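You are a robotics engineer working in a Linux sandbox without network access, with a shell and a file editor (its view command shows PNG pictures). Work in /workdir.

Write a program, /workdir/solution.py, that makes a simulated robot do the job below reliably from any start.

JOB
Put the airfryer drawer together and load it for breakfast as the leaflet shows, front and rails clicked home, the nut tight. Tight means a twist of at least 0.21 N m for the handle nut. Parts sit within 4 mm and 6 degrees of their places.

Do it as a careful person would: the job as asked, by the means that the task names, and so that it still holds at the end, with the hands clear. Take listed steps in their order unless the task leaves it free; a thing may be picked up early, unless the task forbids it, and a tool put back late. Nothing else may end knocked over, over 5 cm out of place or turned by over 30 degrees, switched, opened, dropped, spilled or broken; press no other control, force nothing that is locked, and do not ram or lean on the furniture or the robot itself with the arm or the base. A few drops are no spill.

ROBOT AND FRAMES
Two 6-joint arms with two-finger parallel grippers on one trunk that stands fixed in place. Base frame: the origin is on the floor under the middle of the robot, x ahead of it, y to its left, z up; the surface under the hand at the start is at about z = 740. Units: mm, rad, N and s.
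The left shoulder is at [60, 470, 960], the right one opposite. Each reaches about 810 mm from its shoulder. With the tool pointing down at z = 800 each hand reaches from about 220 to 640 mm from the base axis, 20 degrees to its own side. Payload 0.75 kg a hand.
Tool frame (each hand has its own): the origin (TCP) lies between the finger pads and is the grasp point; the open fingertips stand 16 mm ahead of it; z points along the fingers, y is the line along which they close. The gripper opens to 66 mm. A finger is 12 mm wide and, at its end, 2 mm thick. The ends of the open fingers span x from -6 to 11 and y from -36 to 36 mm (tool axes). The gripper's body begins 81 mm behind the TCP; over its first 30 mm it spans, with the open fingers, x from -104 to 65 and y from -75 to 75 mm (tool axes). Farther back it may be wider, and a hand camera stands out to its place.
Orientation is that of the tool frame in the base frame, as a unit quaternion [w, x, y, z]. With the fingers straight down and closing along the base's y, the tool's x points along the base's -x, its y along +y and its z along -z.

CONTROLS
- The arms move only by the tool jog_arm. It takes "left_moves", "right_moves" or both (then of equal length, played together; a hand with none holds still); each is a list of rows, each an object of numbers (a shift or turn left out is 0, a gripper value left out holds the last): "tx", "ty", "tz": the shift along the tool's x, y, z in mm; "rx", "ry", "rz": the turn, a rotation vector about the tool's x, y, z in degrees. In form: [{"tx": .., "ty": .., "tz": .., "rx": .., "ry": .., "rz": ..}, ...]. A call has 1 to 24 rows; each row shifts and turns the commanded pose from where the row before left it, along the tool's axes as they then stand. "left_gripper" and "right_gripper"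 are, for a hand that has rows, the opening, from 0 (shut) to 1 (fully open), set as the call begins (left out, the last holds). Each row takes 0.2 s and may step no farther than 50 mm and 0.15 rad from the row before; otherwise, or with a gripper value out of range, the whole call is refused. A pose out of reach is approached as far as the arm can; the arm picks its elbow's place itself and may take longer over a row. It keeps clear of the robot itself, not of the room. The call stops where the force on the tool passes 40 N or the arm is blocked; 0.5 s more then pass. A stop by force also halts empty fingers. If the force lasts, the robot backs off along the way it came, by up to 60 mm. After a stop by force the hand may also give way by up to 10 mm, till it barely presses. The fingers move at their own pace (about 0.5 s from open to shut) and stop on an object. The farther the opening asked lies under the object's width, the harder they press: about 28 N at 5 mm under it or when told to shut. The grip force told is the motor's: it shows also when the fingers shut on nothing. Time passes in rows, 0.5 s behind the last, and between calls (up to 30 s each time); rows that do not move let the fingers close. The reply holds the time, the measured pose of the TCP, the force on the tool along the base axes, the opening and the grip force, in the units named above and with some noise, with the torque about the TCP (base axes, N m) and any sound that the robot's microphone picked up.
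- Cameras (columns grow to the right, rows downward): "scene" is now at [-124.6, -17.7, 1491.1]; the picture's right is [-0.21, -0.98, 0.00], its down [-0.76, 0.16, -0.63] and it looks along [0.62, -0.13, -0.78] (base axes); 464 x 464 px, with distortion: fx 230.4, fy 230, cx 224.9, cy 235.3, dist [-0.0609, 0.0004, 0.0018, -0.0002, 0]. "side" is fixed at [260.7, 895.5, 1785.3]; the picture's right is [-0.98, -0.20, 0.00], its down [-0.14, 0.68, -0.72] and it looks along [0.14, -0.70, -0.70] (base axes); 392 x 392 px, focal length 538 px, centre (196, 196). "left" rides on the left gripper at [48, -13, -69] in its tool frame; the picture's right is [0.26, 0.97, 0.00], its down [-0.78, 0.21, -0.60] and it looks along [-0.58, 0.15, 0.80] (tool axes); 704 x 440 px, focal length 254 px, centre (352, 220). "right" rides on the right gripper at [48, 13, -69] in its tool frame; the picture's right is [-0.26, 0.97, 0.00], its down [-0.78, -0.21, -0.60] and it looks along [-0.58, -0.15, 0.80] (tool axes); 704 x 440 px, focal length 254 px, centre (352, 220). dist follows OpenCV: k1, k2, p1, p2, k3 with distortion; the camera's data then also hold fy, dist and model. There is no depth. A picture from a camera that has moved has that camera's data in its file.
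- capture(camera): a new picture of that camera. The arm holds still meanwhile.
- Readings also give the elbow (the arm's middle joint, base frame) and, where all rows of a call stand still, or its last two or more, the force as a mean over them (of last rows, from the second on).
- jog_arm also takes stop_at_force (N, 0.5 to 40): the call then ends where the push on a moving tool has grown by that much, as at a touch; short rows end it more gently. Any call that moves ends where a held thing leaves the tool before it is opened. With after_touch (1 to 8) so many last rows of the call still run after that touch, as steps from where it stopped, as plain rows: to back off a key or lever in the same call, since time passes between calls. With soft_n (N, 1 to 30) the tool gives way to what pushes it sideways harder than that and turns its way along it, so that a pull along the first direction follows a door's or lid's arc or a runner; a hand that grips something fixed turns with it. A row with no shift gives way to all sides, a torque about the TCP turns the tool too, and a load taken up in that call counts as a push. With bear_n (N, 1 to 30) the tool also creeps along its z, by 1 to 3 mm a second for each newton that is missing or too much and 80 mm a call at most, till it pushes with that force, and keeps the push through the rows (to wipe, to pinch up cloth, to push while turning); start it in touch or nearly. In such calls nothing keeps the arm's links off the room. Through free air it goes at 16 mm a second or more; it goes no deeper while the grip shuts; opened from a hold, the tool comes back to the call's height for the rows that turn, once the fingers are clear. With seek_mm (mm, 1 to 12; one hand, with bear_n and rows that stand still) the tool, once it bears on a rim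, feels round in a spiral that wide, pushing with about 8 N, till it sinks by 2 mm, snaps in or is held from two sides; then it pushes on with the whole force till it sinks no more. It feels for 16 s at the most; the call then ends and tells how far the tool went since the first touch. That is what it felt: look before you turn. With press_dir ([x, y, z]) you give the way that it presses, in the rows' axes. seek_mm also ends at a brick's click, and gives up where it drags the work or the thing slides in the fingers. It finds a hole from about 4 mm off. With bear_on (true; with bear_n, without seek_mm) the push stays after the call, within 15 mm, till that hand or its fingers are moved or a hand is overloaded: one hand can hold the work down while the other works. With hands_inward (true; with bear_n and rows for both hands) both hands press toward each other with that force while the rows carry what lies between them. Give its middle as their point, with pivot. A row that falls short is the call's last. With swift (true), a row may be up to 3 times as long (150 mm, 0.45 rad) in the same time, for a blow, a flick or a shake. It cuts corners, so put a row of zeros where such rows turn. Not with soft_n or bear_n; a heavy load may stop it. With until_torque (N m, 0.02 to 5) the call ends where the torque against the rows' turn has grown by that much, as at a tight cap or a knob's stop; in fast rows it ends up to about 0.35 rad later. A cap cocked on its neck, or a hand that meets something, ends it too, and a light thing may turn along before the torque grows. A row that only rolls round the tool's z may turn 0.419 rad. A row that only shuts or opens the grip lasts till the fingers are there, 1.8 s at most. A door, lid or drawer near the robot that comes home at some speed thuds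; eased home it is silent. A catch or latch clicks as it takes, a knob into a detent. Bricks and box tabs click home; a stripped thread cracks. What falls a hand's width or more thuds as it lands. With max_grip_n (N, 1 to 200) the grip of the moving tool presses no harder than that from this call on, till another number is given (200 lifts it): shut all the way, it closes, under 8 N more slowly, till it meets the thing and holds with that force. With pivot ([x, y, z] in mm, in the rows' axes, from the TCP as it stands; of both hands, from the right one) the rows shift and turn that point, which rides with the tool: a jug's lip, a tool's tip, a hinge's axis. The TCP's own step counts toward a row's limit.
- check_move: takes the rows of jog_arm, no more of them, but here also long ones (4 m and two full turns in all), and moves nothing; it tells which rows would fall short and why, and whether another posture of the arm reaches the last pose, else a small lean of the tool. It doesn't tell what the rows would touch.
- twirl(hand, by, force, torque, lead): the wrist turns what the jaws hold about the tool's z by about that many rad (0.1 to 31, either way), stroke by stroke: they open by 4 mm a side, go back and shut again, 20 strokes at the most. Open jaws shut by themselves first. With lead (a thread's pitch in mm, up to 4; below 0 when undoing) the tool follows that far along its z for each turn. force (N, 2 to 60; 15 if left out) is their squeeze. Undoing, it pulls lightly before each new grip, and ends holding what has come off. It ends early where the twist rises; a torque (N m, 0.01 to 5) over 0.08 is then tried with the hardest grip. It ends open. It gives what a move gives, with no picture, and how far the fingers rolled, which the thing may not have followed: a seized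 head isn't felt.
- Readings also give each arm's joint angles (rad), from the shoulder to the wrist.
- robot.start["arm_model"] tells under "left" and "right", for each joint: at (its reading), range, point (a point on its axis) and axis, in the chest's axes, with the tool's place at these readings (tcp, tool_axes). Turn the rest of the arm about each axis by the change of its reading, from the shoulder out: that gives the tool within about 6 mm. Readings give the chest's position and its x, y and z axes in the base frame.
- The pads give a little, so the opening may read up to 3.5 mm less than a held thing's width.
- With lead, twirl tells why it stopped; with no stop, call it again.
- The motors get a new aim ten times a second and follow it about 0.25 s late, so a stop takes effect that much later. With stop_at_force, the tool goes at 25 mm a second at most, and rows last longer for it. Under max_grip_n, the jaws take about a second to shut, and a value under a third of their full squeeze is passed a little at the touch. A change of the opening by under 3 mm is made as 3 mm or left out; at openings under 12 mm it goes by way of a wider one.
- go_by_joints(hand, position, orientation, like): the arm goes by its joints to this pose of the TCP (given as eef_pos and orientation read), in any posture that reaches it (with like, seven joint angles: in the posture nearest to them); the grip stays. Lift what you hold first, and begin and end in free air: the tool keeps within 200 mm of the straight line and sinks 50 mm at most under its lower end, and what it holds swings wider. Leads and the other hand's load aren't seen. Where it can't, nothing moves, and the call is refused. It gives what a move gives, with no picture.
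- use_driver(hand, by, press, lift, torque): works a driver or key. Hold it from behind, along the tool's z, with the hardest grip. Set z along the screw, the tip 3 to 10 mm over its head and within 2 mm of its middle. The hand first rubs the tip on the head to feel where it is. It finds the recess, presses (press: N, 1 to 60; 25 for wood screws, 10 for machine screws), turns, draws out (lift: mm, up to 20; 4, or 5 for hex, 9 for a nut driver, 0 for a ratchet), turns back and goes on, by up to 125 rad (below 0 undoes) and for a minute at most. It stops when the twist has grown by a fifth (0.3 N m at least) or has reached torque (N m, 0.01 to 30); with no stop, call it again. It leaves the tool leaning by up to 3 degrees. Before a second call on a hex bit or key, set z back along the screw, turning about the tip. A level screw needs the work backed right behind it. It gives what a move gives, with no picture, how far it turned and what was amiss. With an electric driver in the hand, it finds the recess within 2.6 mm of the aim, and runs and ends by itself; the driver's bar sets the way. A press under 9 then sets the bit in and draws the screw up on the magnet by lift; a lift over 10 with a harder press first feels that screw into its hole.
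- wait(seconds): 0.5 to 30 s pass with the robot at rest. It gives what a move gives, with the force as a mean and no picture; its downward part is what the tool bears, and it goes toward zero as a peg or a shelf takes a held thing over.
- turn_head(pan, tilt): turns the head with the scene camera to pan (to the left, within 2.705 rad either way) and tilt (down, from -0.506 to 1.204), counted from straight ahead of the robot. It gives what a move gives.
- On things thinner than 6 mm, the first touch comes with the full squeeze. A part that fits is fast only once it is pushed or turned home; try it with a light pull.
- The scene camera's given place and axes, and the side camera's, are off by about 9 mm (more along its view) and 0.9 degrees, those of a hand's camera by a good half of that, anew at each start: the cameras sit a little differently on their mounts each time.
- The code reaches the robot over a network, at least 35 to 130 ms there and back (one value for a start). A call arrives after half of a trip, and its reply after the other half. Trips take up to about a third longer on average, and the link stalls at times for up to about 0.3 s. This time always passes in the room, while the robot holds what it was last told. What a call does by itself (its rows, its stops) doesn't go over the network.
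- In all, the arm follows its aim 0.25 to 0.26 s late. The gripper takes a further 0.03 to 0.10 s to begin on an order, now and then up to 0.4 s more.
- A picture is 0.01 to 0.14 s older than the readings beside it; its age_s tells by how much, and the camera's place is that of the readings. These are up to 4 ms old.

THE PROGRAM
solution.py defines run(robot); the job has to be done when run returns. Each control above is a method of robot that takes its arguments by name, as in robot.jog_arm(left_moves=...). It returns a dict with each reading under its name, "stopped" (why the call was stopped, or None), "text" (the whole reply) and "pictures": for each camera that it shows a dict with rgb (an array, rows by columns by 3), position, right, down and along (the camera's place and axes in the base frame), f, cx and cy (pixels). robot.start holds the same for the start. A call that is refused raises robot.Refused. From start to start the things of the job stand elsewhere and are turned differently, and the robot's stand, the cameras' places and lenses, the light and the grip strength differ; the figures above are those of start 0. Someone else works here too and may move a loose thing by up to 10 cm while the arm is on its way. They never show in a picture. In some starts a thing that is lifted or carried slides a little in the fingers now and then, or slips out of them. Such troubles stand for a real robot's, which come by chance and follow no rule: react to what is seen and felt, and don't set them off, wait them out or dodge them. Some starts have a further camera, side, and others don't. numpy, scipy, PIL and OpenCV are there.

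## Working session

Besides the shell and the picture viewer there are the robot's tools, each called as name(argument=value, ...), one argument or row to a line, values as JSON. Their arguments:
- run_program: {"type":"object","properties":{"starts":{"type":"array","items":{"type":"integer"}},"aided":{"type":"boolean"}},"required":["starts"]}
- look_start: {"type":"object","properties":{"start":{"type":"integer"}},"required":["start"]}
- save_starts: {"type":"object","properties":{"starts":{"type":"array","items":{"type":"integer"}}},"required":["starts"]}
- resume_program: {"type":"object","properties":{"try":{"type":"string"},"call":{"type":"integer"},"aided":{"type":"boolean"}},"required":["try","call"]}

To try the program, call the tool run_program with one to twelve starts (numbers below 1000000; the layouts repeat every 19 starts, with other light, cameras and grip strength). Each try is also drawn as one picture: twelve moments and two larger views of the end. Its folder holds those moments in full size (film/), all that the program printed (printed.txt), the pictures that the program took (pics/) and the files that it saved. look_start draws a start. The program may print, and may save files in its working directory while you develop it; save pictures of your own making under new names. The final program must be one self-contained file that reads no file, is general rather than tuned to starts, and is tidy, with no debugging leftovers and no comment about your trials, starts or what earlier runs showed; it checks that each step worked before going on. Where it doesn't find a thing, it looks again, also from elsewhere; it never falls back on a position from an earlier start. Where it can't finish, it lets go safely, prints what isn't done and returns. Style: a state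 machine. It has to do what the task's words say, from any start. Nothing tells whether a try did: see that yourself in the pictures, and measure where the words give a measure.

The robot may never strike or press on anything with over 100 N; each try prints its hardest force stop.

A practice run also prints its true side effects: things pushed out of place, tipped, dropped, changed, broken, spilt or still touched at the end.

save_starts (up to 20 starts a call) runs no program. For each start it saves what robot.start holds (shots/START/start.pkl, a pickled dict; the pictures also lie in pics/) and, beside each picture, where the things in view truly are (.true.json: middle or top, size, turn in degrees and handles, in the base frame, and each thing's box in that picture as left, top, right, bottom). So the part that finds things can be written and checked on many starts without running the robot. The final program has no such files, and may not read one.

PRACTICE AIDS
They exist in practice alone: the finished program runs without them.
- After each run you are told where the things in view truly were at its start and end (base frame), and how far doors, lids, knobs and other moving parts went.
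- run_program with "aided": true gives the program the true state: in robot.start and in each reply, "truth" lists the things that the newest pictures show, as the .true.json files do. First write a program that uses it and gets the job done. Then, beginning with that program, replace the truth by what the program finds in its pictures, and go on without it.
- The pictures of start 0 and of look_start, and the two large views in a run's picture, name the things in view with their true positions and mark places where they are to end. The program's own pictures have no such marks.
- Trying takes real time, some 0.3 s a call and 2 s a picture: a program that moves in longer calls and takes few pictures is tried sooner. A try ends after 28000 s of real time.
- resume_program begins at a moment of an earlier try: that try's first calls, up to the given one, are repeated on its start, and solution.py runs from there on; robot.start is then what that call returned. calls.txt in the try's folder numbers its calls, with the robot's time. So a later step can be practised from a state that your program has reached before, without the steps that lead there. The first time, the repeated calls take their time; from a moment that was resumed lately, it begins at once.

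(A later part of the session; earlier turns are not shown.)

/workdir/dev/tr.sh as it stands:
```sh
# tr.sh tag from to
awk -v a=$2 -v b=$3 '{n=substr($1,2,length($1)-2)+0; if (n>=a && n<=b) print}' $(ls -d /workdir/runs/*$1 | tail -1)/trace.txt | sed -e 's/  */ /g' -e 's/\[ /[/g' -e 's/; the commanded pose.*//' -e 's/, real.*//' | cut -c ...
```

run_program(
  starts=[200,203,204,206,207,208,209,214,215,216,217,218],
  aided=true,
)

```text
start 200: the program ran to its end; ended at 416 s after 156 calls; force stops 0; side effects: none; picture: runs/041_start200/film.png
truly, at the start (base frame, mm): fryer pan middle [545.0, -69.0, 789.0], turned 60.0 degrees; drawer handle middle [265.0, -385.0, 754.0], turned 91.0 degrees; crisper plate middle [534.0, 286.0, 773.0], turned -49.0 degrees; teal egg mould middle [277.0, 139.0, 768.0], turned 36.0 degrees; orange egg mould middle [404.0, 125.0, 768.0], turned 133.0 degrees; orange egg mould middle [355.0, 255.0, 768.0], turned -90.0 degrees; teal egg mould middle [354.0, 377.0, 768.0], turned 105.0 degrees; sausage spit middle [436.0, -355.0, 763.0], turned -90.0 degrees; sausage spit middle [436.0, -395.0, 763.0], turned -90.0 degrees; sausage spit middle [436.0, -435.0, 763.0], turned -90.0 degrees; sausage spit middle [436.0, -475.0, 763.0], turned -90.0 degrees; drawer front middle [500.0, -254.0, 790.0], turned -90.0 degrees; handle nut middle [294.0, -215.0, 755.0], turned -100.0 degrees; notched rail middle [365.0, -50.0, 761.0], turned -90.0 degrees; notched rail middle [313.0, -50.0, 761.0], turned -90.0 degrees; white kitchen board middle [440.0, -70.0, 755.0], turned -90.0 degrees
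truly, at the end (base frame, mm): fryer pan middle [379.0, -15.0, 789.0], turned 172.0 degrees; drawer handle middle [265.0, -385.0, 754.0], turned 91.0 degrees; crisper plate middle [534.0, 286.0, 773.0], turned -49.0 degrees; teal egg mould middle [277.0, 139.0, 768.0], turned 36.0 degrees; orange egg mould middle [404.0, 125.0, 768.0], turned 133.0 degrees; orange egg mould middle [355.0, 255.0, 768.0], turned -90.0 degrees; teal egg mould middle [354.0, 377.0, 768.0], turned 105.0 degrees; sausage spit middle [436.0, -355.0, 763.0], turned -90.0 degrees; sausage spit middle [436.0, -395.0, 763.0], turned -90.0 degrees; sausage spit middle [436.0, -435.0, 763.0], turned -90.0 degrees; sausage spit middle [436.0, -475.0, 763.0], turned -90.0 degrees; drawer front middle [480.0, -177.0, 779.0], turned -110.0 degrees; handle nut middle [294.0, -215.0, 755.0], turned -100.0 degrees; notched rail middle [535.0, 111.0, 761.0], turned -28.0 degrees; notched rail middle [587.0, -386.0, 761.0], turned -92.0 degrees; white kitchen board middle [440.0, -70.0, 755.0], turned -90.0 degrees
[124] fetch: the front is no longer before the fingers
[155] decide: there is no way to put the front in
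[155] decide: there is no way to put the front in
[155] decide: there is no way to put the front in
[155] decide: there is no way to put the front in
[155] decide: there is no way to put the front in
[155] decide: there is no way to put the front in
JUDGE 14/14 seen, worst 459.9 handle[-97 382 -58]y-81t23 plate[-100 -320   -4]y-41t0 mould[  89 -102   -4]y0t0 mould[  51 -106   -4]y0t0 mould[ 118 -228   -4]y0t0
calls 156 clock 389 real 488 cpu 100 troubles 7

start 203: the program ran to its end; ended at 2180 s after 1296 calls; force stops 0; side effects: none; picture: runs/041_start203/film.png
truly, at the start (base frame, mm): fryer pan middle [600.0, -137.0, 789.0], turned 168.0 degrees; drawer handle middle [415.0, -280.0, 757.0], turned -90.0 degrees; crisper plate middle [630.0, 116.0, 769.0], turned -106.0 degrees; teal egg mould middle [336.0, 220.0, 768.0], turned 70.0 degrees; orange egg mould middle [408.0, 70.0, 768.0], turned 82.0 degrees; orange egg mould middle [407.0, 349.0, 764.0], turned -180.0 degrees; teal egg mould middle [483.0, 289.0, 768.0], turned -96.0 degrees; sausage spit middle [486.0, -405.0, 763.0], turned -90.0 degrees; sausage spit middle [486.0, -445.0, 763.0], turned -90.0 degrees; sausage spit middle [486.0, -485.0, 763.0], turned -90.0 degrees; sausage spit middle [486.0, -525.0, 763.0], turned -90.0 degrees; drawer front middle [550.0, -304.0, 790.0], turned -90.0 degrees; handle nut middle [366.0, -261.0, 755.0], turned 171.0 degrees; notched rail middle [415.0, -100.0, 761.0], turned -90.0 degrees; notched rail middle [363.0, -100.0, 761.0], turned -90.0 degrees; white kitchen board middle [490.0, -120.0, 755.0], turned -90.0 degrees
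truly, at the end (base frame, mm): fryer pan middle [428.0, -37.0, 789.0], turned -73.0 degrees; drawer handle middle [473.0, -187.0, 812.0], turned -77.0 degrees; crisper plate middle [424.0, -27.0, 777.0], turned -73.0 degrees; teal egg mould middle [445.0, 27.0, 772.0], turned 7.0 degrees; orange egg mould middle [376.0, 6.0, 772.0], turned 10.0 degrees; orange egg mould middle [471.0, -59.0, 772.0], turned 50.0 degrees; teal egg mould middle [403.0, -80.0, 772.0], turned -79.0 degrees; sausage spit middle [404.0, 31.0, 832.0], turned -73.0 degrees; sausage spit middle [427.0, -46.0, 832.0], turned -73.0 degrees; sausage spit middle [415.0, -7.0, 832.0], turned -73.0 degrees; sausage spit middle [439.0, -84.0, 832.0], turned -73.0 degrees; drawer front middle [461.0, -142.0, 800.0], turned -73.0 degrees; handle nut middle [464.0, -153.0, 829.0], turned -149.0 degrees; notched rail middle [499.0, -3.0, 827.0], turned -73.0 degrees; notched rail middle [349.0, -50.0, 827.0], turned -73.0 degrees
[676] decide: there is no way to put the plate in
[770] check: the plate does not sit in its place
[1063] insert: the rail does not come into line with its seat
[1295] The drawer is put together and loaded.
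JUDGE 14/14 seen, worst 2.0 
calls 1296 clock 2180 real 1699 cpu 241 troubles 3

start 204: the program ran to its end; ended at 1852 s after 1084 calls; force stops 0; side effects: none; picture: runs/041_start204/film.png
truly, at the start (base frame, mm): fryer pan middle [629.0, -145.0, 789.0], turned -89.0 degrees; drawer handle middle [326.0, -423.0, 757.0], turned -52.0 degrees; crisper plate middle [551.0, 189.0, 773.0], turned 61.0 degrees; teal egg mould middle [338.0, 88.0, 768.0], turned 131.0 degrees; orange egg mould middle [335.0, 186.0, 768.0], turned -38.0 degrees; orange egg mould middle [532.0, 384.0, 760.0], turned 96.0 degrees; teal egg mould middle [405.0, 285.0, 768.0], turned -90.0 degrees; sausage spit middle [486.0, -405.0, 763.0], turned -90.0 degrees; sausage spit middle [486.0, -445.0, 763.0], turned -90.0 degrees; sausage spit middle [486.0, -485.0, 763.0], turned -90.0 degrees; sausage spit middle [486.0, -525.0, 763.0], turned -90.0 degrees; drawer front middle [550.0, -304.0, 790.0], turned -90.0 degrees; handle nut middle [358.0, -280.0, 755.0], turned -90.0 degrees; notched rail middle [415.0, -100.0, 761.0], turned -90.0 degrees; notched rail middle [363.0, -100.0, 761.0], turned -90.0 degrees; white kitchen board middle [490.0, -120.0, 755.0], turned -90.0 degrees
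truly, at the end (base frame, mm): fryer pan middle [416.0, -56.0, 789.0], turned -85.0 degrees; drawer handle middle [426.0, -212.0, 812.0], turned -90.0 degrees; crisper plate middle [413.0, -44.0, 777.0], turned 94.0 degrees; teal egg mould middle [446.0, 3.0, 772.0], turned 136.0 degrees; orange egg mould middle [374.0, -2.0, 772.0], turned -80.0 degrees; orange egg mould middle [453.0, -86.0, 772.0], turned -54.0 degrees; teal egg mould middle [381.0, -91.0, 772.0], turned -37.0 degrees; sausage spit middle [408.0, -24.0, 832.0], turned -85.0 degrees; sausage spit middle [412.0, -64.0, 832.0], turned -85.0 degrees; sausage spit middle [405.0, 16.0, 832.0], turned -85.0 degrees; sausage spit middle [415.0, -104.0, 832.0], turned -86.0 degrees; drawer front middle [424.0, -165.0, 800.0], turned -85.0 degrees; handle nut middle [425.0, -177.0, 829.0], turned -96.0 degrees; notched rail middle [336.0, -51.0, 827.0], turned -85.0 degrees; notched rail middle [493.0, -38.0, 827.0], turned -85.0 degrees
[1083] The drawer is put together and loaded.
JUDGE 14/14 seen, worst 4.2 handle[-2 -4  0]y-5t0
calls 1084 clock 1852 real 1492 cpu 166 troubles 0

start 206: the program ran to its end; ended at 1457 s after 559 calls; force stops 0; side effects: fry front on the floor; picture: runs/041_start206/film.png
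truly, at the start (base frame, mm): fryer pan middle [623.0, 130.0, 789.0], turned -88.0 degrees; drawer handle middle [344.0, -271.0, 757.0], turned -70.0 degrees; crisper plate middle [557.0, 341.0, 773.0], turned -89.0 degrees; teal egg mould middle [369.0, 229.0, 768.0], turned 3.0 degrees; orange egg mould middle [305.0, 411.0, 765.0], turned 9.0 degrees; orange egg mould middle [400.0, 403.0, 768.0], turned -89.0 degrees; teal egg mould middle [515.0, 483.0, 768.0], turned -18.0 degrees; sausage spit middle [494.0, -205.0, 763.0], turned -89.0 degrees; sausage spit middle [495.0, -245.0, 763.0], turned -89.0 degrees; sausage spit middle [495.0, -285.0, 763.0], turned -89.0 degrees; sausage spit middle [496.0, -325.0, 763.0], turned -89.0 degrees; drawer front middle [545.0, -58.0, 772.0], turned 14.0 degrees; handle nut middle [363.0, -83.0, 755.0], turned -89.0 degrees; notched rail middle [411.0, 43.0, 753.0], turned -102.0 degrees; notched rail middle [365.0, 97.0, 761.0], turned -89.0 degrees; white kitchen board middle [492.0, 80.0, 755.0], turned -89.0 degrees
truly, at the end (base frame, mm): fryer pan middle [436.0, 38.0, 789.0], turned 172.0 degrees; drawer handle middle [344.0, -271.0, 757.0], turned -70.0 degrees; crisper plate middle [557.0, 341.0, 773.0], turned -89.0 degrees; teal egg mould middle [369.0, 229.0, 768.0], turned 3.0 degrees; orange egg mould middle [-759.0, 417.0, 22.0], turned -73.0 degrees; orange egg mould middle [330.0, 479.0, 768.0], turned -120.0 degrees; teal egg mould middle [515.0, 483.0, 768.0], turned -18.0 degrees; sausage spit middle [494.0, -205.0, 763.0], turned -89.0 degrees; sausage spit middle [495.0, -245.0, 763.0], turned -89.0 degrees; sausage spit middle [495.0, -285.0, 763.0], turned -89.0 degrees; sausage spit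 middle [496.0, -325.0, 763.0], turned -89.0 degrees; drawer front middle [157.0, 884.0, 31.0], turned 15.0 degrees; handle nut middle [363.0, -83.0, 755.0], turned -89.0 degrees; notched rail middle [378.0, 376.0, 761.0], turned -132.0 degrees; notched rail middle [489.0, -134.0, 761.0], turned 179.0 degrees; orange t-shirt middle [684.0, 754.0, 775.0], its own corners (two of the hem, then the upper outer ends) [[744.0, 778.0, 741.0], [693.0, 731.0, 741.0], [578.0, 765.0, 741.0], [660.0, 793.0, 741.0]], the middle of its top edge [668.0, 775.0, 817.0], 17% lying open
[72] set_down: the front is not where it was
[200] fetch: the right hand was stopped in lifting: stopped in row 9 (right hand): the held thin
[201] recover: the rail has left the fingers
[376] fetch: the front is not where it was
[475] fetch: the front is not where it was
[555] fetch: the front is not where it was
[558] decide: there is no way to put the front in
JUDGE 14/14 seen, worst 1438.1 handle[-110  319  -55]y118t0 plate[ -66 -317   -4]y-81t0 mould[  59 -144   -4]y0t0 mould[1203 -245 -750]y0t84 mould[ 223 -386   -4]y0t0
calls 559 clock 1452 real 1096 cpu 269 troubles 7

start 207: the program ran to its end; ended at 2149 s after 1233 calls; force stops 0; side effects: none; picture: runs/041_start207/film.png
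truly, at the start (base frame, mm): fryer pan middle [596.0, -104.0, 789.0], turned 0.0 degrees; drawer handle middle [309.0, -408.0, 754.0], turned 78.0 degrees; crisper plate middle [624.0, 154.0, 769.0], turned -97.0 degrees; teal egg mould middle [431.0, 60.0, 768.0], turned 56.0 degrees; orange egg mould middle [343.0, 130.0, 768.0], turned -17.0 degrees; orange egg mould middle [405.0, 205.0, 768.0], turned -90.0 degrees; teal egg mould middle [449.0, 297.0, 768.0], turned 129.0 degrees; sausage spit middle [486.0, -404.0, 763.0], turned -90.0 degrees; sausage spit middle [486.0, -444.0, 763.0], turned -90.0 degrees; sausage spit middle [486.0, -484.0, 763.0], turned -90.0 degrees; sausage spit middle [486.0, -524.0, 763.0], turned -90.0 degrees; drawer front middle [550.0, -304.0, 790.0], turned -90.0 degrees; handle nut middle [358.0, -280.0, 755.0], turned -90.0 degrees; notched rail middle [415.0, -100.0, 761.0], turned -90.0 degrees; notched rail middle [363.0, -100.0, 761.0], turned -90.0 degrees; white kitchen board middle [490.0, -120.0, 755.0], turned -90.0 degrees
truly, at the end (base frame, mm): fryer pan middle [431.0, -13.0, 789.0], turned -85.0 degrees; drawer handle middle [443.0, -169.0, 812.0], turned -90.0 degrees; crisper plate middle [432.0, -5.0, 777.0], turned -85.0 degrees; teal egg mould middle [463.0, 43.0, 772.0], turned 44.0 degrees; orange egg mould middle [392.0, 36.0, 772.0], turned -88.0 degrees; orange egg mould middle [472.0, -47.0, 772.0], turned -177.0 degrees; teal egg mould middle [400.0, -53.0, 772.0], turned 150.0 degrees; sausage spit middle [420.0, 57.0, 830.0], turned -85.0 degrees; sausage spit middle [428.0, -21.0, 830.0], turned -85.0 degrees; sausage spit middle [431.0, -62.0, 830.0], turned -85.0 degrees; sausage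 spit middle [424.0, 17.0, 830.0], turned -85.0 degrees; drawer front middle [440.0, -122.0, 800.0], turned -85.0 degrees; handle nut middle [441.0, -134.0, 829.0], turned -69.0 degrees; notched rail middle [519.0, 5.0, 761.0], turned 94.0 degrees; notched rail middle [352.0, -9.0, 827.0], turned 95.0 degrees
[951] push_home: the rail did not click home
[1015] fetch: the right hand was stopped in lifting: stopped in row 8 (right hand): the held thin
[1016] recover: the rail has left the fingers
[1232] The drawer is put together and loaded.
JUDGE 14/14 seen, worst 66.9 handle[-2 -2  0]y-5t0 plate[4 2 0]y0t0 mould[4 1 0]y0t0 mould[4 1 0]y0t0 mould[4 2 0]y0t0
calls 1233 clock 2149 real 1737 cpu 238 troubles 3

start 208: the program ran to its end; ended at 1951 s after 1109 calls; force stops 0; side effects: none; picture: runs/041_start208/film.png
truly, at the start (base frame, mm): fryer pan middle [530.0, 47.0, 789.0], turned -175.0 degrees; drawer handle middle [379.0, -145.0, 757.0], turned 75.0 degrees; crisper plate middle [532.0, 285.0, 773.0], turned 74.0 degrees; teal egg mould middle [322.0, 217.0, 768.0], turned -106.0 degrees; orange egg mould middle [278.0, 443.0, 768.0], turned -2.0 degrees; orange egg mould middle [429.0, 483.0, 765.0], turned -144.0 degrees; teal egg mould middle [349.0, 426.0, 768.0], turned -89.0 degrees; sausage spit middle [440.0, -263.0, 763.0], turned -89.0 degrees; sausage spit middle [441.0, -303.0, 763.0], turned -89.0 degrees; sausage spit middle [441.0, -343.0, 763.0], turned -89.0 degrees; sausage spit middle [442.0, -383.0, 763.0], turned -89.0 degrees; drawer front middle [503.0, -161.0, 790.0], turned -89.0 degrees; handle nut middle [310.0, -140.0, 755.0], turned -89.0 degrees; notched rail middle [365.0, 41.0, 761.0],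 turned -89.0 degrees; notched rail middle [313.0, 40.0, 761.0], turned -89.0 degrees; white kitchen board middle [440.0, 22.0, 755.0], turned -89.0 degrees
truly, at the end (base frame, mm): fryer pan middle [381.0, 21.0, 789.0], turned 172.0 degrees; drawer handle middle [226.0, 43.0, 812.0], turned 169.0 degrees; crisper plate middle [394.0, 20.0, 777.0], turned -8.0 degrees; teal egg mould middle [433.0, -21.0, 772.0], turned -174.0 degrees; orange egg mould middle [443.0, 50.0, 772.0], turned -130.0 degrees; orange egg mould middle [344.0, -10.0, 772.0], turned -151.0 degrees; teal egg mould middle [354.0, 62.0, 772.0], turned -126.0 degrees; sausage spit middle [373.0, 26.0, 832.0], turned 172.0 degrees; sausage spit middle [333.0, 32.0, 832.0], turned 172.0 degrees; sausage spit middle [413.0, 20.0, 832.0], turned 172.0 degrees; sausage spit middle [454.0, 16.0, 832.0], turned 172.0 degrees; drawer front middle [273.0, 36.0, 800.0], turned 172.0 degrees; handle nut middle [261.0, 38.0, 828.0], turned 173.0 degrees; notched rail middle [382.0, -58.0, 827.0], turned 172.0 degrees; notched rail middle [403.0, 98.0, 827.0], turned -8.0 degrees
[829] push_home: the rail did not click home
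[1108] The drawer is put together and loaded.
JUDGE 14/14 seen, worst 1.9 
calls 1109 clock 1950 real 1571 cpu 195 troubles 1

start 209: the program ran to its end; ended at 1965 s after 1145 calls; force stops 0; side effects: none; picture: runs/041_start209/film.png
truly, at the start (base frame, mm): fryer pan middle [495.0, -111.0, 789.0], turned -90.0 degrees; drawer handle middle [365.0, -280.0, 757.0], turned -90.0 degrees; crisper plate middle [535.0, 117.0, 773.0], turned -19.0 degrees; teal egg mould middle [280.0, 211.0, 768.0], turned -127.0 degrees; orange egg mould middle [352.0, 76.0, 768.0], turned -170.0 degrees; orange egg mould middle [360.0, 167.0, 768.0], turned 88.0 degrees; teal egg mould middle [411.0, 311.0, 768.0], turned 70.0 degrees; sausage spit middle [436.0, -405.0, 763.0], turned -90.0 degrees; sausage spit middle [436.0, -445.0, 763.0], turned -90.0 degrees; sausage spit middle [436.0, -485.0, 763.0], turned -90.0 degrees; sausage spit middle [436.0, -525.0, 763.0], turned -90.0 degrees; drawer front middle [500.0, -304.0, 790.0], turned -90.0 degrees; handle nut middle [308.0, -280.0, 755.0], turned -90.0 degrees; notched rail middle [365.0, -100.0, 761.0], turned -90.0 degrees; notched rail middle [322.0, -116.0, 753.0], turned 82.0 degrees; white kitchen board middle [440.0, -120.0, 755.0], turned -90.0 degrees
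truly, at the end (base frame, mm): fryer pan middle [412.0, -57.0, 789.0], turned -50.0 degrees; drawer handle middle [512.0, -178.0, 812.0], turned -53.0 degrees; crisper plate middle [407.0, -48.0, 777.0], turned -50.0 degrees; teal egg mould middle [405.0, 10.0, 772.0], turned -144.0 degrees; orange egg mould middle [463.0, -59.0, 772.0], turned 64.0 degrees; orange egg mould middle [350.0, -37.0, 772.0], turned 111.0 degrees; teal egg mould middle [408.0, -106.0, 772.0], turned 51.0 degrees; sausage spit middle [441.0, -96.0, 832.0], turned -50.0 degrees; sausage spit middle [363.0, -5.0, 832.0], turned -50.0 degrees; sausage spit middle [388.0, -36.0, 832.0], turned -50.0 degrees; sausage spit middle [414.0, -65.0, 832.0], turned -50.0 degrees; drawer front middle [482.0, -141.0, 800.0], turned -50.0 degrees; handle nut middle [490.0, -150.0, 829.0], turned 135.0 degrees; notched rail middle [345.0, -98.0, 827.0], turned -50.0 degrees; notched rail middle [465.0, 2.0, 827.0], turned 130.0 degrees; orange t-shirt middle [634.0, 554.0, 775.0], its own corners (two of the hem, then the upper outer ends) [[694.0, 578.0, 741.0], [643.0, 531.0, 741.0], [528.0, 565.0, 741.0], [610.0, 593.0, 741.0]], the middle of its top edge [618.0, 575.0, 817.0], 17% lying open
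[100] drag: the pan is no longer before the fingers
[775] check: the teal mould does not sit in its place
[1144] The drawer is put together and loaded.
JUDGE 14/14 seen, worst 2.5 
calls 1145 clock 1965 real 1500 cpu 171 troubles 2

start 214: the program ran to its end; ended at 2136 s after 1250 calls; force stops 0; side effects: none; picture: runs/041_start214/film.png
truly, at the start (base frame, mm): fryer pan middle [538.0, -15.0, 789.0], turned 178.0 degrees; drawer handle middle [437.0, -258.0, 757.0], turned -4.0 degrees; crisper plate middle [570.0, 361.0, 769.0], turned -29.0 degrees; teal egg mould middle [466.0, 156.0, 768.0], turned -66.0 degrees; orange egg mould middle [325.0, 323.0, 768.0], turned 121.0 degrees; orange egg mould middle [401.0, 306.0, 768.0], turned -91.0 degrees; teal egg mould middle [402.0, 386.0, 768.0], turned -91.0 degrees; sausage spit middle [476.0, -304.0, 763.0], turned -91.0 degrees; sausage spit middle [475.0, -344.0, 763.0], turned -91.0 degrees; sausage spit middle [475.0, -384.0, 763.0], turned -91.0 degrees; sausage spit middle [474.0, -424.0, 763.0], turned -91.0 degrees; drawer front middle [541.0, -204.0, 790.0], turned -91.0 degrees; handle nut middle [330.0, -175.0, 755.0], turned 89.0 degrees; notched rail middle [408.0, 1.0, 761.0], turned -91.0 degrees; notched rail middle [343.0, 5.0, 753.0], turned -90.0 degrees; white kitchen board middle [482.0, -20.0, 755.0], turned -91.0 degrees
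truly, at the end (base frame, mm): fryer pan middle [419.0, 4.0, 789.0], turned 170.0 degrees; drawer handle middle [266.0, 32.0, 812.0], turned 167.0 degrees; crisper plate middle [431.0, 2.0, 777.0], turned 170.0 degrees; teal egg mould middle [469.0, -41.0, 772.0], turned 11.0 degrees; orange egg mould middle [482.0, 30.0, 772.0], turned 6.0 degrees; orange egg mould middle [381.0, -25.0, 772.0], turned -44.0 degrees; teal egg mould middle [393.0, 46.0, 772.0], turned -160.0 degrees; sausage spit middle [491.0, -3.0, 832.0], turned 170.0 degrees; sausage spit middle [452.0, 3.0, 832.0], turned 170.0 degrees; sausage spit middle [412.0, 10.0, 832.0], turned 169.0 degrees; sausage spit middle [373.0, 17.0, 832.0], turned 170.0 degrees; drawer front middle [312.0, 23.0, 800.0], turned 170.0 degrees; handle nut middle [300.0, 25.0, 829.0], turned -3.0 degrees; notched rail middle [445.0, 79.0, 827.0], turned 170.0 degrees; notched rail middle [417.0, -76.0, 827.0], turned -10.0 degrees
[941] fetch: the rail has left the fingers
[1005] push_home: the rail did not click home
[1049] fetch: the right hand was stopped in lifting: stopped in row 7 (right hand): the held thin
[1050] recover: the spit has left the fingers
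[1249] The drawer is put together and loaded.
JUDGE 14/14 seen, worst 3.0 handle[-3 -1  0]y-3t0
calls 1250 clock 2136 real 1632 cpu 189 troubles 4

start 215: the program ran to its end; ended at 1975 s after 1100 calls; force stops 0; side effects: none; picture: runs/041_start215/film.png
truly, at the start (base frame, mm): fryer pan middle [558.0, -153.0, 789.0], turned -86.0 degrees; drawer handle middle [404.0, -287.0, 757.0], turned -89.0 degrees; crisper plate middle [584.0, 121.0, 773.0], turned 152.0 degrees; teal egg mould middle [393.0, 85.0, 768.0], turned -9.0 degrees; orange egg mould middle [326.0, 31.0, 768.0], turned -97.0 degrees; orange egg mould middle [459.0, 333.0, 766.0], turned -20.0 degrees; teal egg mould middle [520.0, 368.0, 760.0], turned -153.0 degrees; sausage spit middle [477.0, -410.0, 763.0], turned -89.0 degrees; sausage spit middle [478.0, -450.0, 763.0], turned -89.0 degrees; sausage spit middle [478.0, -490.0, 763.0], turned -89.0 degrees; sausage spit middle [479.0, -530.0, 763.0], turned -89.0 degrees; drawer front middle [539.0, -309.0, 790.0], turned -89.0 degrees; handle nut middle [355.0, -296.0, 755.0], turned 78.0 degrees; notched rail middle [401.0, -107.0, 761.0], turned -89.0 degrees; notched rail middle [349.0, -108.0, 761.0], turned -89.0 degrees; white kitchen board middle [476.0, -126.0, 755.0], turned -89.0 degrees
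truly, at the end (base frame, mm): fryer pan middle [423.0, -55.0, 789.0], turned -68.0 degrees; drawer handle middle [480.0, -200.0, 812.0], turned -72.0 degrees; crisper plate middle [420.0, -45.0, 777.0], turned 112.0 degrees; teal egg mould middle [436.0, 10.0, 772.0], turned -4.0 degrees; orange egg mould middle [470.0, -74.0, 772.0], turned 155.0 degrees; orange egg mould middle [370.0, -17.0, 772.0], turned 165.0 degrees; teal egg mould middle [403.0, -100.0, 772.0], turned -147.0 degrees; sausage spit middle [407.0, -26.0, 832.0], turned -68.0 degrees; sausage spit middle [437.0, -100.0, 832.0], turned -68.0 degrees; sausage spit middle [423.0, -63.0, 832.0], turned -68.0 degrees; sausage spit middle [393.0, 11.0, 832.0], turned -68.0 degrees; drawer front middle [464.0, -156.0, 800.0], turned -68.0 degrees; handle nut middle [468.0, -167.0, 829.0], turned 118.0 degrees; notched rail middle [491.0, -15.0, 827.0], turned 112.0 degrees; notched rail middle [346.0, -74.0, 827.0], turned -68.0 degrees
[1099] The drawer is put together and loaded.
JUDGE 14/14 seen, worst 3.0 handle[-3 -1  0]y-4t0
calls 1100 clock 1975 real 1500 cpu 175 troubles 0

start 216: the program ran to its end; ended at 1930 s after 1063 calls; force stops 0; side effects: none; picture: runs/041_start216/film.png
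truly, at the start (base frame, mm): fryer pan middle [590.0, -210.0, 789.0], turned -163.0 degrees; drawer handle middle [415.0, -330.0, 757.0], turned -90.0 degrees; crisper plate middle [623.0, 112.0, 769.0], turned -105.0 degrees; teal egg mould middle [386.0, 294.0, 765.0], turned -38.0 degrees; orange egg mould middle [315.0, 60.0, 766.0], turned 121.0 degrees; orange egg mould middle [485.0, 294.0, 765.0], turned -70.0 degrees; teal egg mould middle [407.0, 151.0, 768.0], turned -33.0 degrees; sausage spit middle [486.0, -455.0, 763.0], turned -90.0 degrees; sausage spit middle [486.0, -495.0, 763.0], turned -90.0 degrees; sausage spit middle [486.0, -535.0, 763.0], turned -90.0 degrees; sausage spit middle [486.0, -575.0, 763.0], turned -90.0 degrees; drawer front middle [550.0, -354.0, 790.0], turned -90.0 degrees; handle nut middle [358.0, -330.0, 755.0], turned -90.0 degrees; notched rail middle [403.0, -139.0, 753.0], turned 87.0 degrees; notched rail middle [363.0, -150.0, 761.0], turned -90.0 degrees; white kitchen board middle [490.0, -170.0, 755.0], turned -90.0 degrees
truly, at the end (base frame, mm): fryer pan middle [432.0, -46.0, 789.0], turned -81.0 degrees; drawer handle middle [457.0, -201.0, 812.0], turned -84.0 degrees; crisper plate middle [431.0, -36.0, 777.0], turned -81.0 degrees; teal egg mould middle [402.0, -86.0, 772.0], turned 160.0 degrees; orange egg mould middle [388.0, 3.0, 772.0], turned 73.0 degrees; orange egg mould middle [473.0, -75.0, 772.0], turned 167.0 degrees; teal egg mould middle [459.0, 14.0, 772.0], turned -55.0 degrees; sausage spit middle [416.0, 24.0, 832.0], turned -81.0 degrees; sausage spit middle [437.0, -94.0, 832.0], turned -81.0 degrees; sausage spit middle [424.0, -15.0, 832.0], turned -81.0 degrees; sausage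 spit middle [429.0, -54.0, 832.0], turned -81.0 degrees; drawer front middle [450.0, -154.0, 800.0], turned -81.0 degrees; handle nut middle [452.0, -166.0, 829.0], turned -86.0 degrees; notched rail middle [508.0, -22.0, 827.0], turned -81.0 degrees; notched rail middle [353.0, -47.0, 827.0], turned 99.0 degrees
[1062] The drawer is put together and loaded.
JUDGE 14/14 seen, worst 2.0 
calls 1063 clock 1929 real 1489 cpu 174 troubles 0

start 217: the program ran to its end; ended at 1876 s after 1085 calls; force stops 0; side effects: none; picture: runs/041_start217/film.png
truly, at the start (base frame, mm): fryer pan middle [610.0, 56.0, 789.0], turned -102.0 degrees; drawer handle middle [351.0, -220.0, 757.0], turned 176.0 degrees; crisper plate middle [572.0, 382.0, 773.0], turned 82.0 degrees; teal egg mould middle [327.0, 328.0, 768.0], turned 30.0 degrees; orange egg mould middle [365.0, 179.0, 768.0], turned 87.0 degrees; orange egg mould middle [405.0, 341.0, 768.0], turned -91.0 degrees; teal egg mould middle [428.0, 534.0, 760.0], turned -120.0 degrees; sausage spit middle [474.0, -270.0, 763.0], turned -91.0 degrees; sausage spit middle [473.0, -310.0, 763.0], turned -91.0 degrees; sausage spit middle [472.0, -350.0, 763.0], turned -91.0 degrees; sausage spit middle [472.0, -390.0, 763.0], turned -91.0 degrees; drawer front middle [540.0, -170.0, 790.0], turned -91.0 degrees; handle nut middle [349.0, -143.0, 755.0], turned -91.0 degrees; notched rail middle [409.0, 36.0, 761.0], turned -91.0 degrees; notched rail middle [357.0, 37.0, 761.0], turned -91.0 degrees; white kitchen board middle [484.0, 15.0, 755.0], turned -91.0 degrees
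truly, at the end (base frame, mm): fryer pan middle [419.0, 28.0, 789.0], turned 179.0 degrees; drawer handle middle [263.0, 32.0, 812.0], turned 175.0 degrees; crisper plate middle [432.0, 27.0, 777.0], turned -1.0 degrees; teal egg mould middle [476.0, -10.0, 772.0], turned 93.0 degrees; orange egg mould middle [477.0, 62.0, 772.0], turned 54.0 degrees; orange egg mould middle [386.0, -9.0, 772.0], turned -26.0 degrees; teal egg mould middle [387.0, 64.0, 772.0], turned 179.0 degrees; sausage spit middle [491.0, 32.0, 832.0], turned 179.0 degrees; sausage spit middle [451.0, 31.0, 832.0], turned 179.0 degrees; sausage spit middle [371.0, 34.0, 832.0], turned 179.0 degrees; sausage spit middle [411.0, 33.0, 832.0], turned 179.0 degrees; drawer front middle [309.0, 30.0, 800.0], turned 179.0 degrees; handle nut middle [297.0, 30.0, 829.0], turned 141.0 degrees; notched rail middle [432.0, 106.0, 827.0], turned -1.0 degrees; notched rail middle [429.0, -51.0, 827.0], turned 179.0 degrees
[1084] The drawer is put together and loaded.
JUDGE 14/14 seen, worst 2.7 
calls 1085 clock 1875 real 1500 cpu 198 troubles 0

start 218: the program ran to its end; ended at 1943 s after 1100 calls; force stops 0; side effects: none; picture: runs/041_start218/film.png
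truly, at the start (base frame, mm): fryer pan middle [614.0, -111.0, 789.0], turned 108.0 degrees; drawer handle middle [348.0, -358.0, 757.0], turned -1.0 degrees; crisper plate middle [639.0, 199.0, 769.0], turned -99.0 degrees; teal egg mould middle [441.0, 40.0, 768.0], turned 4.0 degrees; orange egg mould middle [332.0, 278.0, 768.0], turned 92.0 degrees; orange egg mould middle [503.0, 308.0, 768.0], turned 113.0 degrees; teal egg mould middle [431.0, 299.0, 768.0], turned 75.0 degrees; sausage spit middle [486.0, -405.0, 763.0], turned -90.0 degrees; sausage spit middle [486.0, -445.0, 763.0], turned -90.0 degrees; sausage spit middle [486.0, -485.0, 763.0], turned -90.0 degrees; sausage spit middle [486.0, -525.0, 763.0], turned -90.0 degrees; drawer front middle [550.0, -304.0, 790.0], turned -90.0 degrees; handle nut middle [358.0, -280.0, 755.0], turned -90.0 degrees; notched rail middle [415.0, -100.0, 761.0], turned -90.0 degrees; notched rail middle [365.0, -82.0, 753.0], turned 76.0 degrees; white kitchen board middle [490.0, -120.0, 755.0], turned -90.0 degrees
truly, at the end (base frame, mm): fryer pan middle [425.0, 5.0, 789.0], turned 163.0 degrees; drawer handle middle [276.0, 52.0, 812.0], turned 160.0 degrees; crisper plate middle [437.0, 0.0, 777.0], turned 163.0 degrees; teal egg mould middle [469.0, -48.0, 772.0], turned 31.0 degrees; orange egg mould middle [383.0, -21.0, 772.0], turned 150.0 degrees; orange egg mould middle [490.0, 21.0, 772.0], turned -21.0 degrees; teal egg mould middle [404.0, 48.0, 772.0], turned 42.0 degrees; sausage spit middle [381.0, 24.0, 832.0], turned 163.0 degrees; sausage spit middle [496.0, -11.0, 832.0], turned 163.0 degrees; sausage spit middle [457.0, 0.0, 832.0], turned 163.0 degrees; sausage spit middle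 [418.0, 12.0, 832.0], turned 163.0 degrees; drawer front middle [321.0, 37.0, 800.0], turned 163.0 degrees; handle nut middle [309.0, 41.0, 829.0], turned 3.0 degrees; notched rail middle [413.0, -74.0, 827.0], turned 163.0 degrees; notched rail middle [459.0, 76.0, 827.0], turned 163.0 degrees
[712] fetch: the orange mould is no longer before the fingers
[1099] The drawer is put together and loaded.
JUDGE 14/14 seen, worst 2.6 
calls 1100 clock 1943 real 1492 cpu 188 troubles 1
```

```bash
cd /workdir/dev; for s in 203 204 208 215; do echo "$s: $(grep 'sits handle' ../runs/041_start$s/trace.txt | head -1 | sed 's/.*handle//') $(grep ' firm ' ../runs/041_start$s/trace.txt | head -19| awk '{printf "%s/%s ", $5, $7}')"; done | cut -c1-400; f(){ sh tr.sh $1 $2 $3 400 | sed -e "$4" | cut -c1-180; }; f 041_start206 33 80 's/\(board\|mould\|spit\|plate\):[^ ]* //g'
```

```text
203:  [-1.2  0.7  2.5] rot[ 0.1  6.5 -3.3] 1.6/-0.1 1.2/-0.7 0.9/-0.1 0.6/-0.1 0.2/-0.3 -0.2/-0.6 -0.7/-0.6 -1.2/-0.7 -1.5/0.1 -1.8/-0.6 -2.2/-0.6 -2.6/-1.2 -3.1/-1.8 -3.5/-2.5 -4.0/-3.3 -4.4/-3.6 -4.7/-3.9 -4.7/-4.0 -4.7/-4.0 
204:  [-1.5  0.2  1.4] rot[ 0.1  5.  -3.8] 1.0/-0.4 0.7/-0.8 0.5/-0.9 0.2/-0.9 -0.3/-0.4 -0.7/-0.6 -1.0/0.8 -1.5/0.3 -2.0/-0.1 -2.4/-0.7 -2.8/-0.7 -3.1/-1.1 -3.4/-2.4 -3.8/-3.3 -4.2/-3.7 -4.6/-3.8 -4.9/-4.0 -5.0/-4.0 -5.1/-4.0 
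208:  [-0.8 -0.8  0.8] rot[ 0.8  2.7 -3.1] 0.9/0.3 0.8/0.5 0.5/0.2 -0.1/-0.1 -0.2/0.8 -0.7/0.5 -1.0/1.1 -1.5/0.1 -1.8/-0.4 -2.2/-0.3 -2.5/-0.1 -2.5/-1.0 -2.9/-2.3 -3.5/-2.6 -3.7/-3.4 -4.4/-3.7 -5.2/-3.4 -5.3/-3.4 -5.1/-3.4 
215:  [-1.   0.9  2. ] rot[-0.2  5.  -3.6] 0.9/-0.1 0.5/0.1 0.3/0.4 -0.1/-0.4 -0.5/-0.4 -0.8/-0.1 -1.3/-0.4 -1.6/-0.2 -1.9/-0.1 -2.4/0.1 -2.8/-0.1 -3.3/-1.1 -3.6/-1.4 -4.0/-2.0 -4.4/-3.0 -4.8/-3.5 -5.2/-3.5 -5.0/-3.4 -5.0/-3.4 
[33] == find_ledge (95 s
[33] == arrange (95 s
[33] == fetch front cost 8.3 right tilt -40 at [25. 0. 34.] > 20 to [389.6 312.4] (95 s
[36] look r pan:0.75/65 front:0.82/149 rail:0.79/47 rail:0.67/51 
[38] look r pan:0.74/79 front:0.82/145 rail:0.60/45 
[44] closed 27.4 [-1. 0. -1.1] rot[0. -0. -0.]
[46] look r pan:0.77/29 front:0.74/130 rail:0.63/48 grip [0. 0.2 -0.7] rot[0.4 -0.2 0. ] w27.4
[46] == hand_over front (121 s
[48] look r front:0.75/130 rail:0.78/26 grip [-0.2 0.2 -0.7] rot[0.4 -0.2 -0. ] w27.4
[52] look l front:0.83/88 
[54] look l front:0.83/110 
[59] closed 19.3 [-0.9 -0. -0.5] rot[-0. 0. 0.]
[64] look l front:0.81/97 grip [-0.4 0.1 -1. ] rot[2.2 -0.3 0.9] w19.3
[64] == set_down front (159 s
[66] look l front:0.79/105 grip [-0.4 0.1 -1.1] rot[2.2 -0.3 0.9] w19.3
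[68] look l front:0.79/104 grip [-0.4 0.1 -1.1] rot[2.2 -0.3 0.9] w19.3
[72] look l front:0.33/85 
[72] !! set_down: the front is not where it was
[72] == recover (173 s
[72] == search front (173 s
[75] look l pan:0.76/42 front:0.17/54 
[75] == search front (179 s
```

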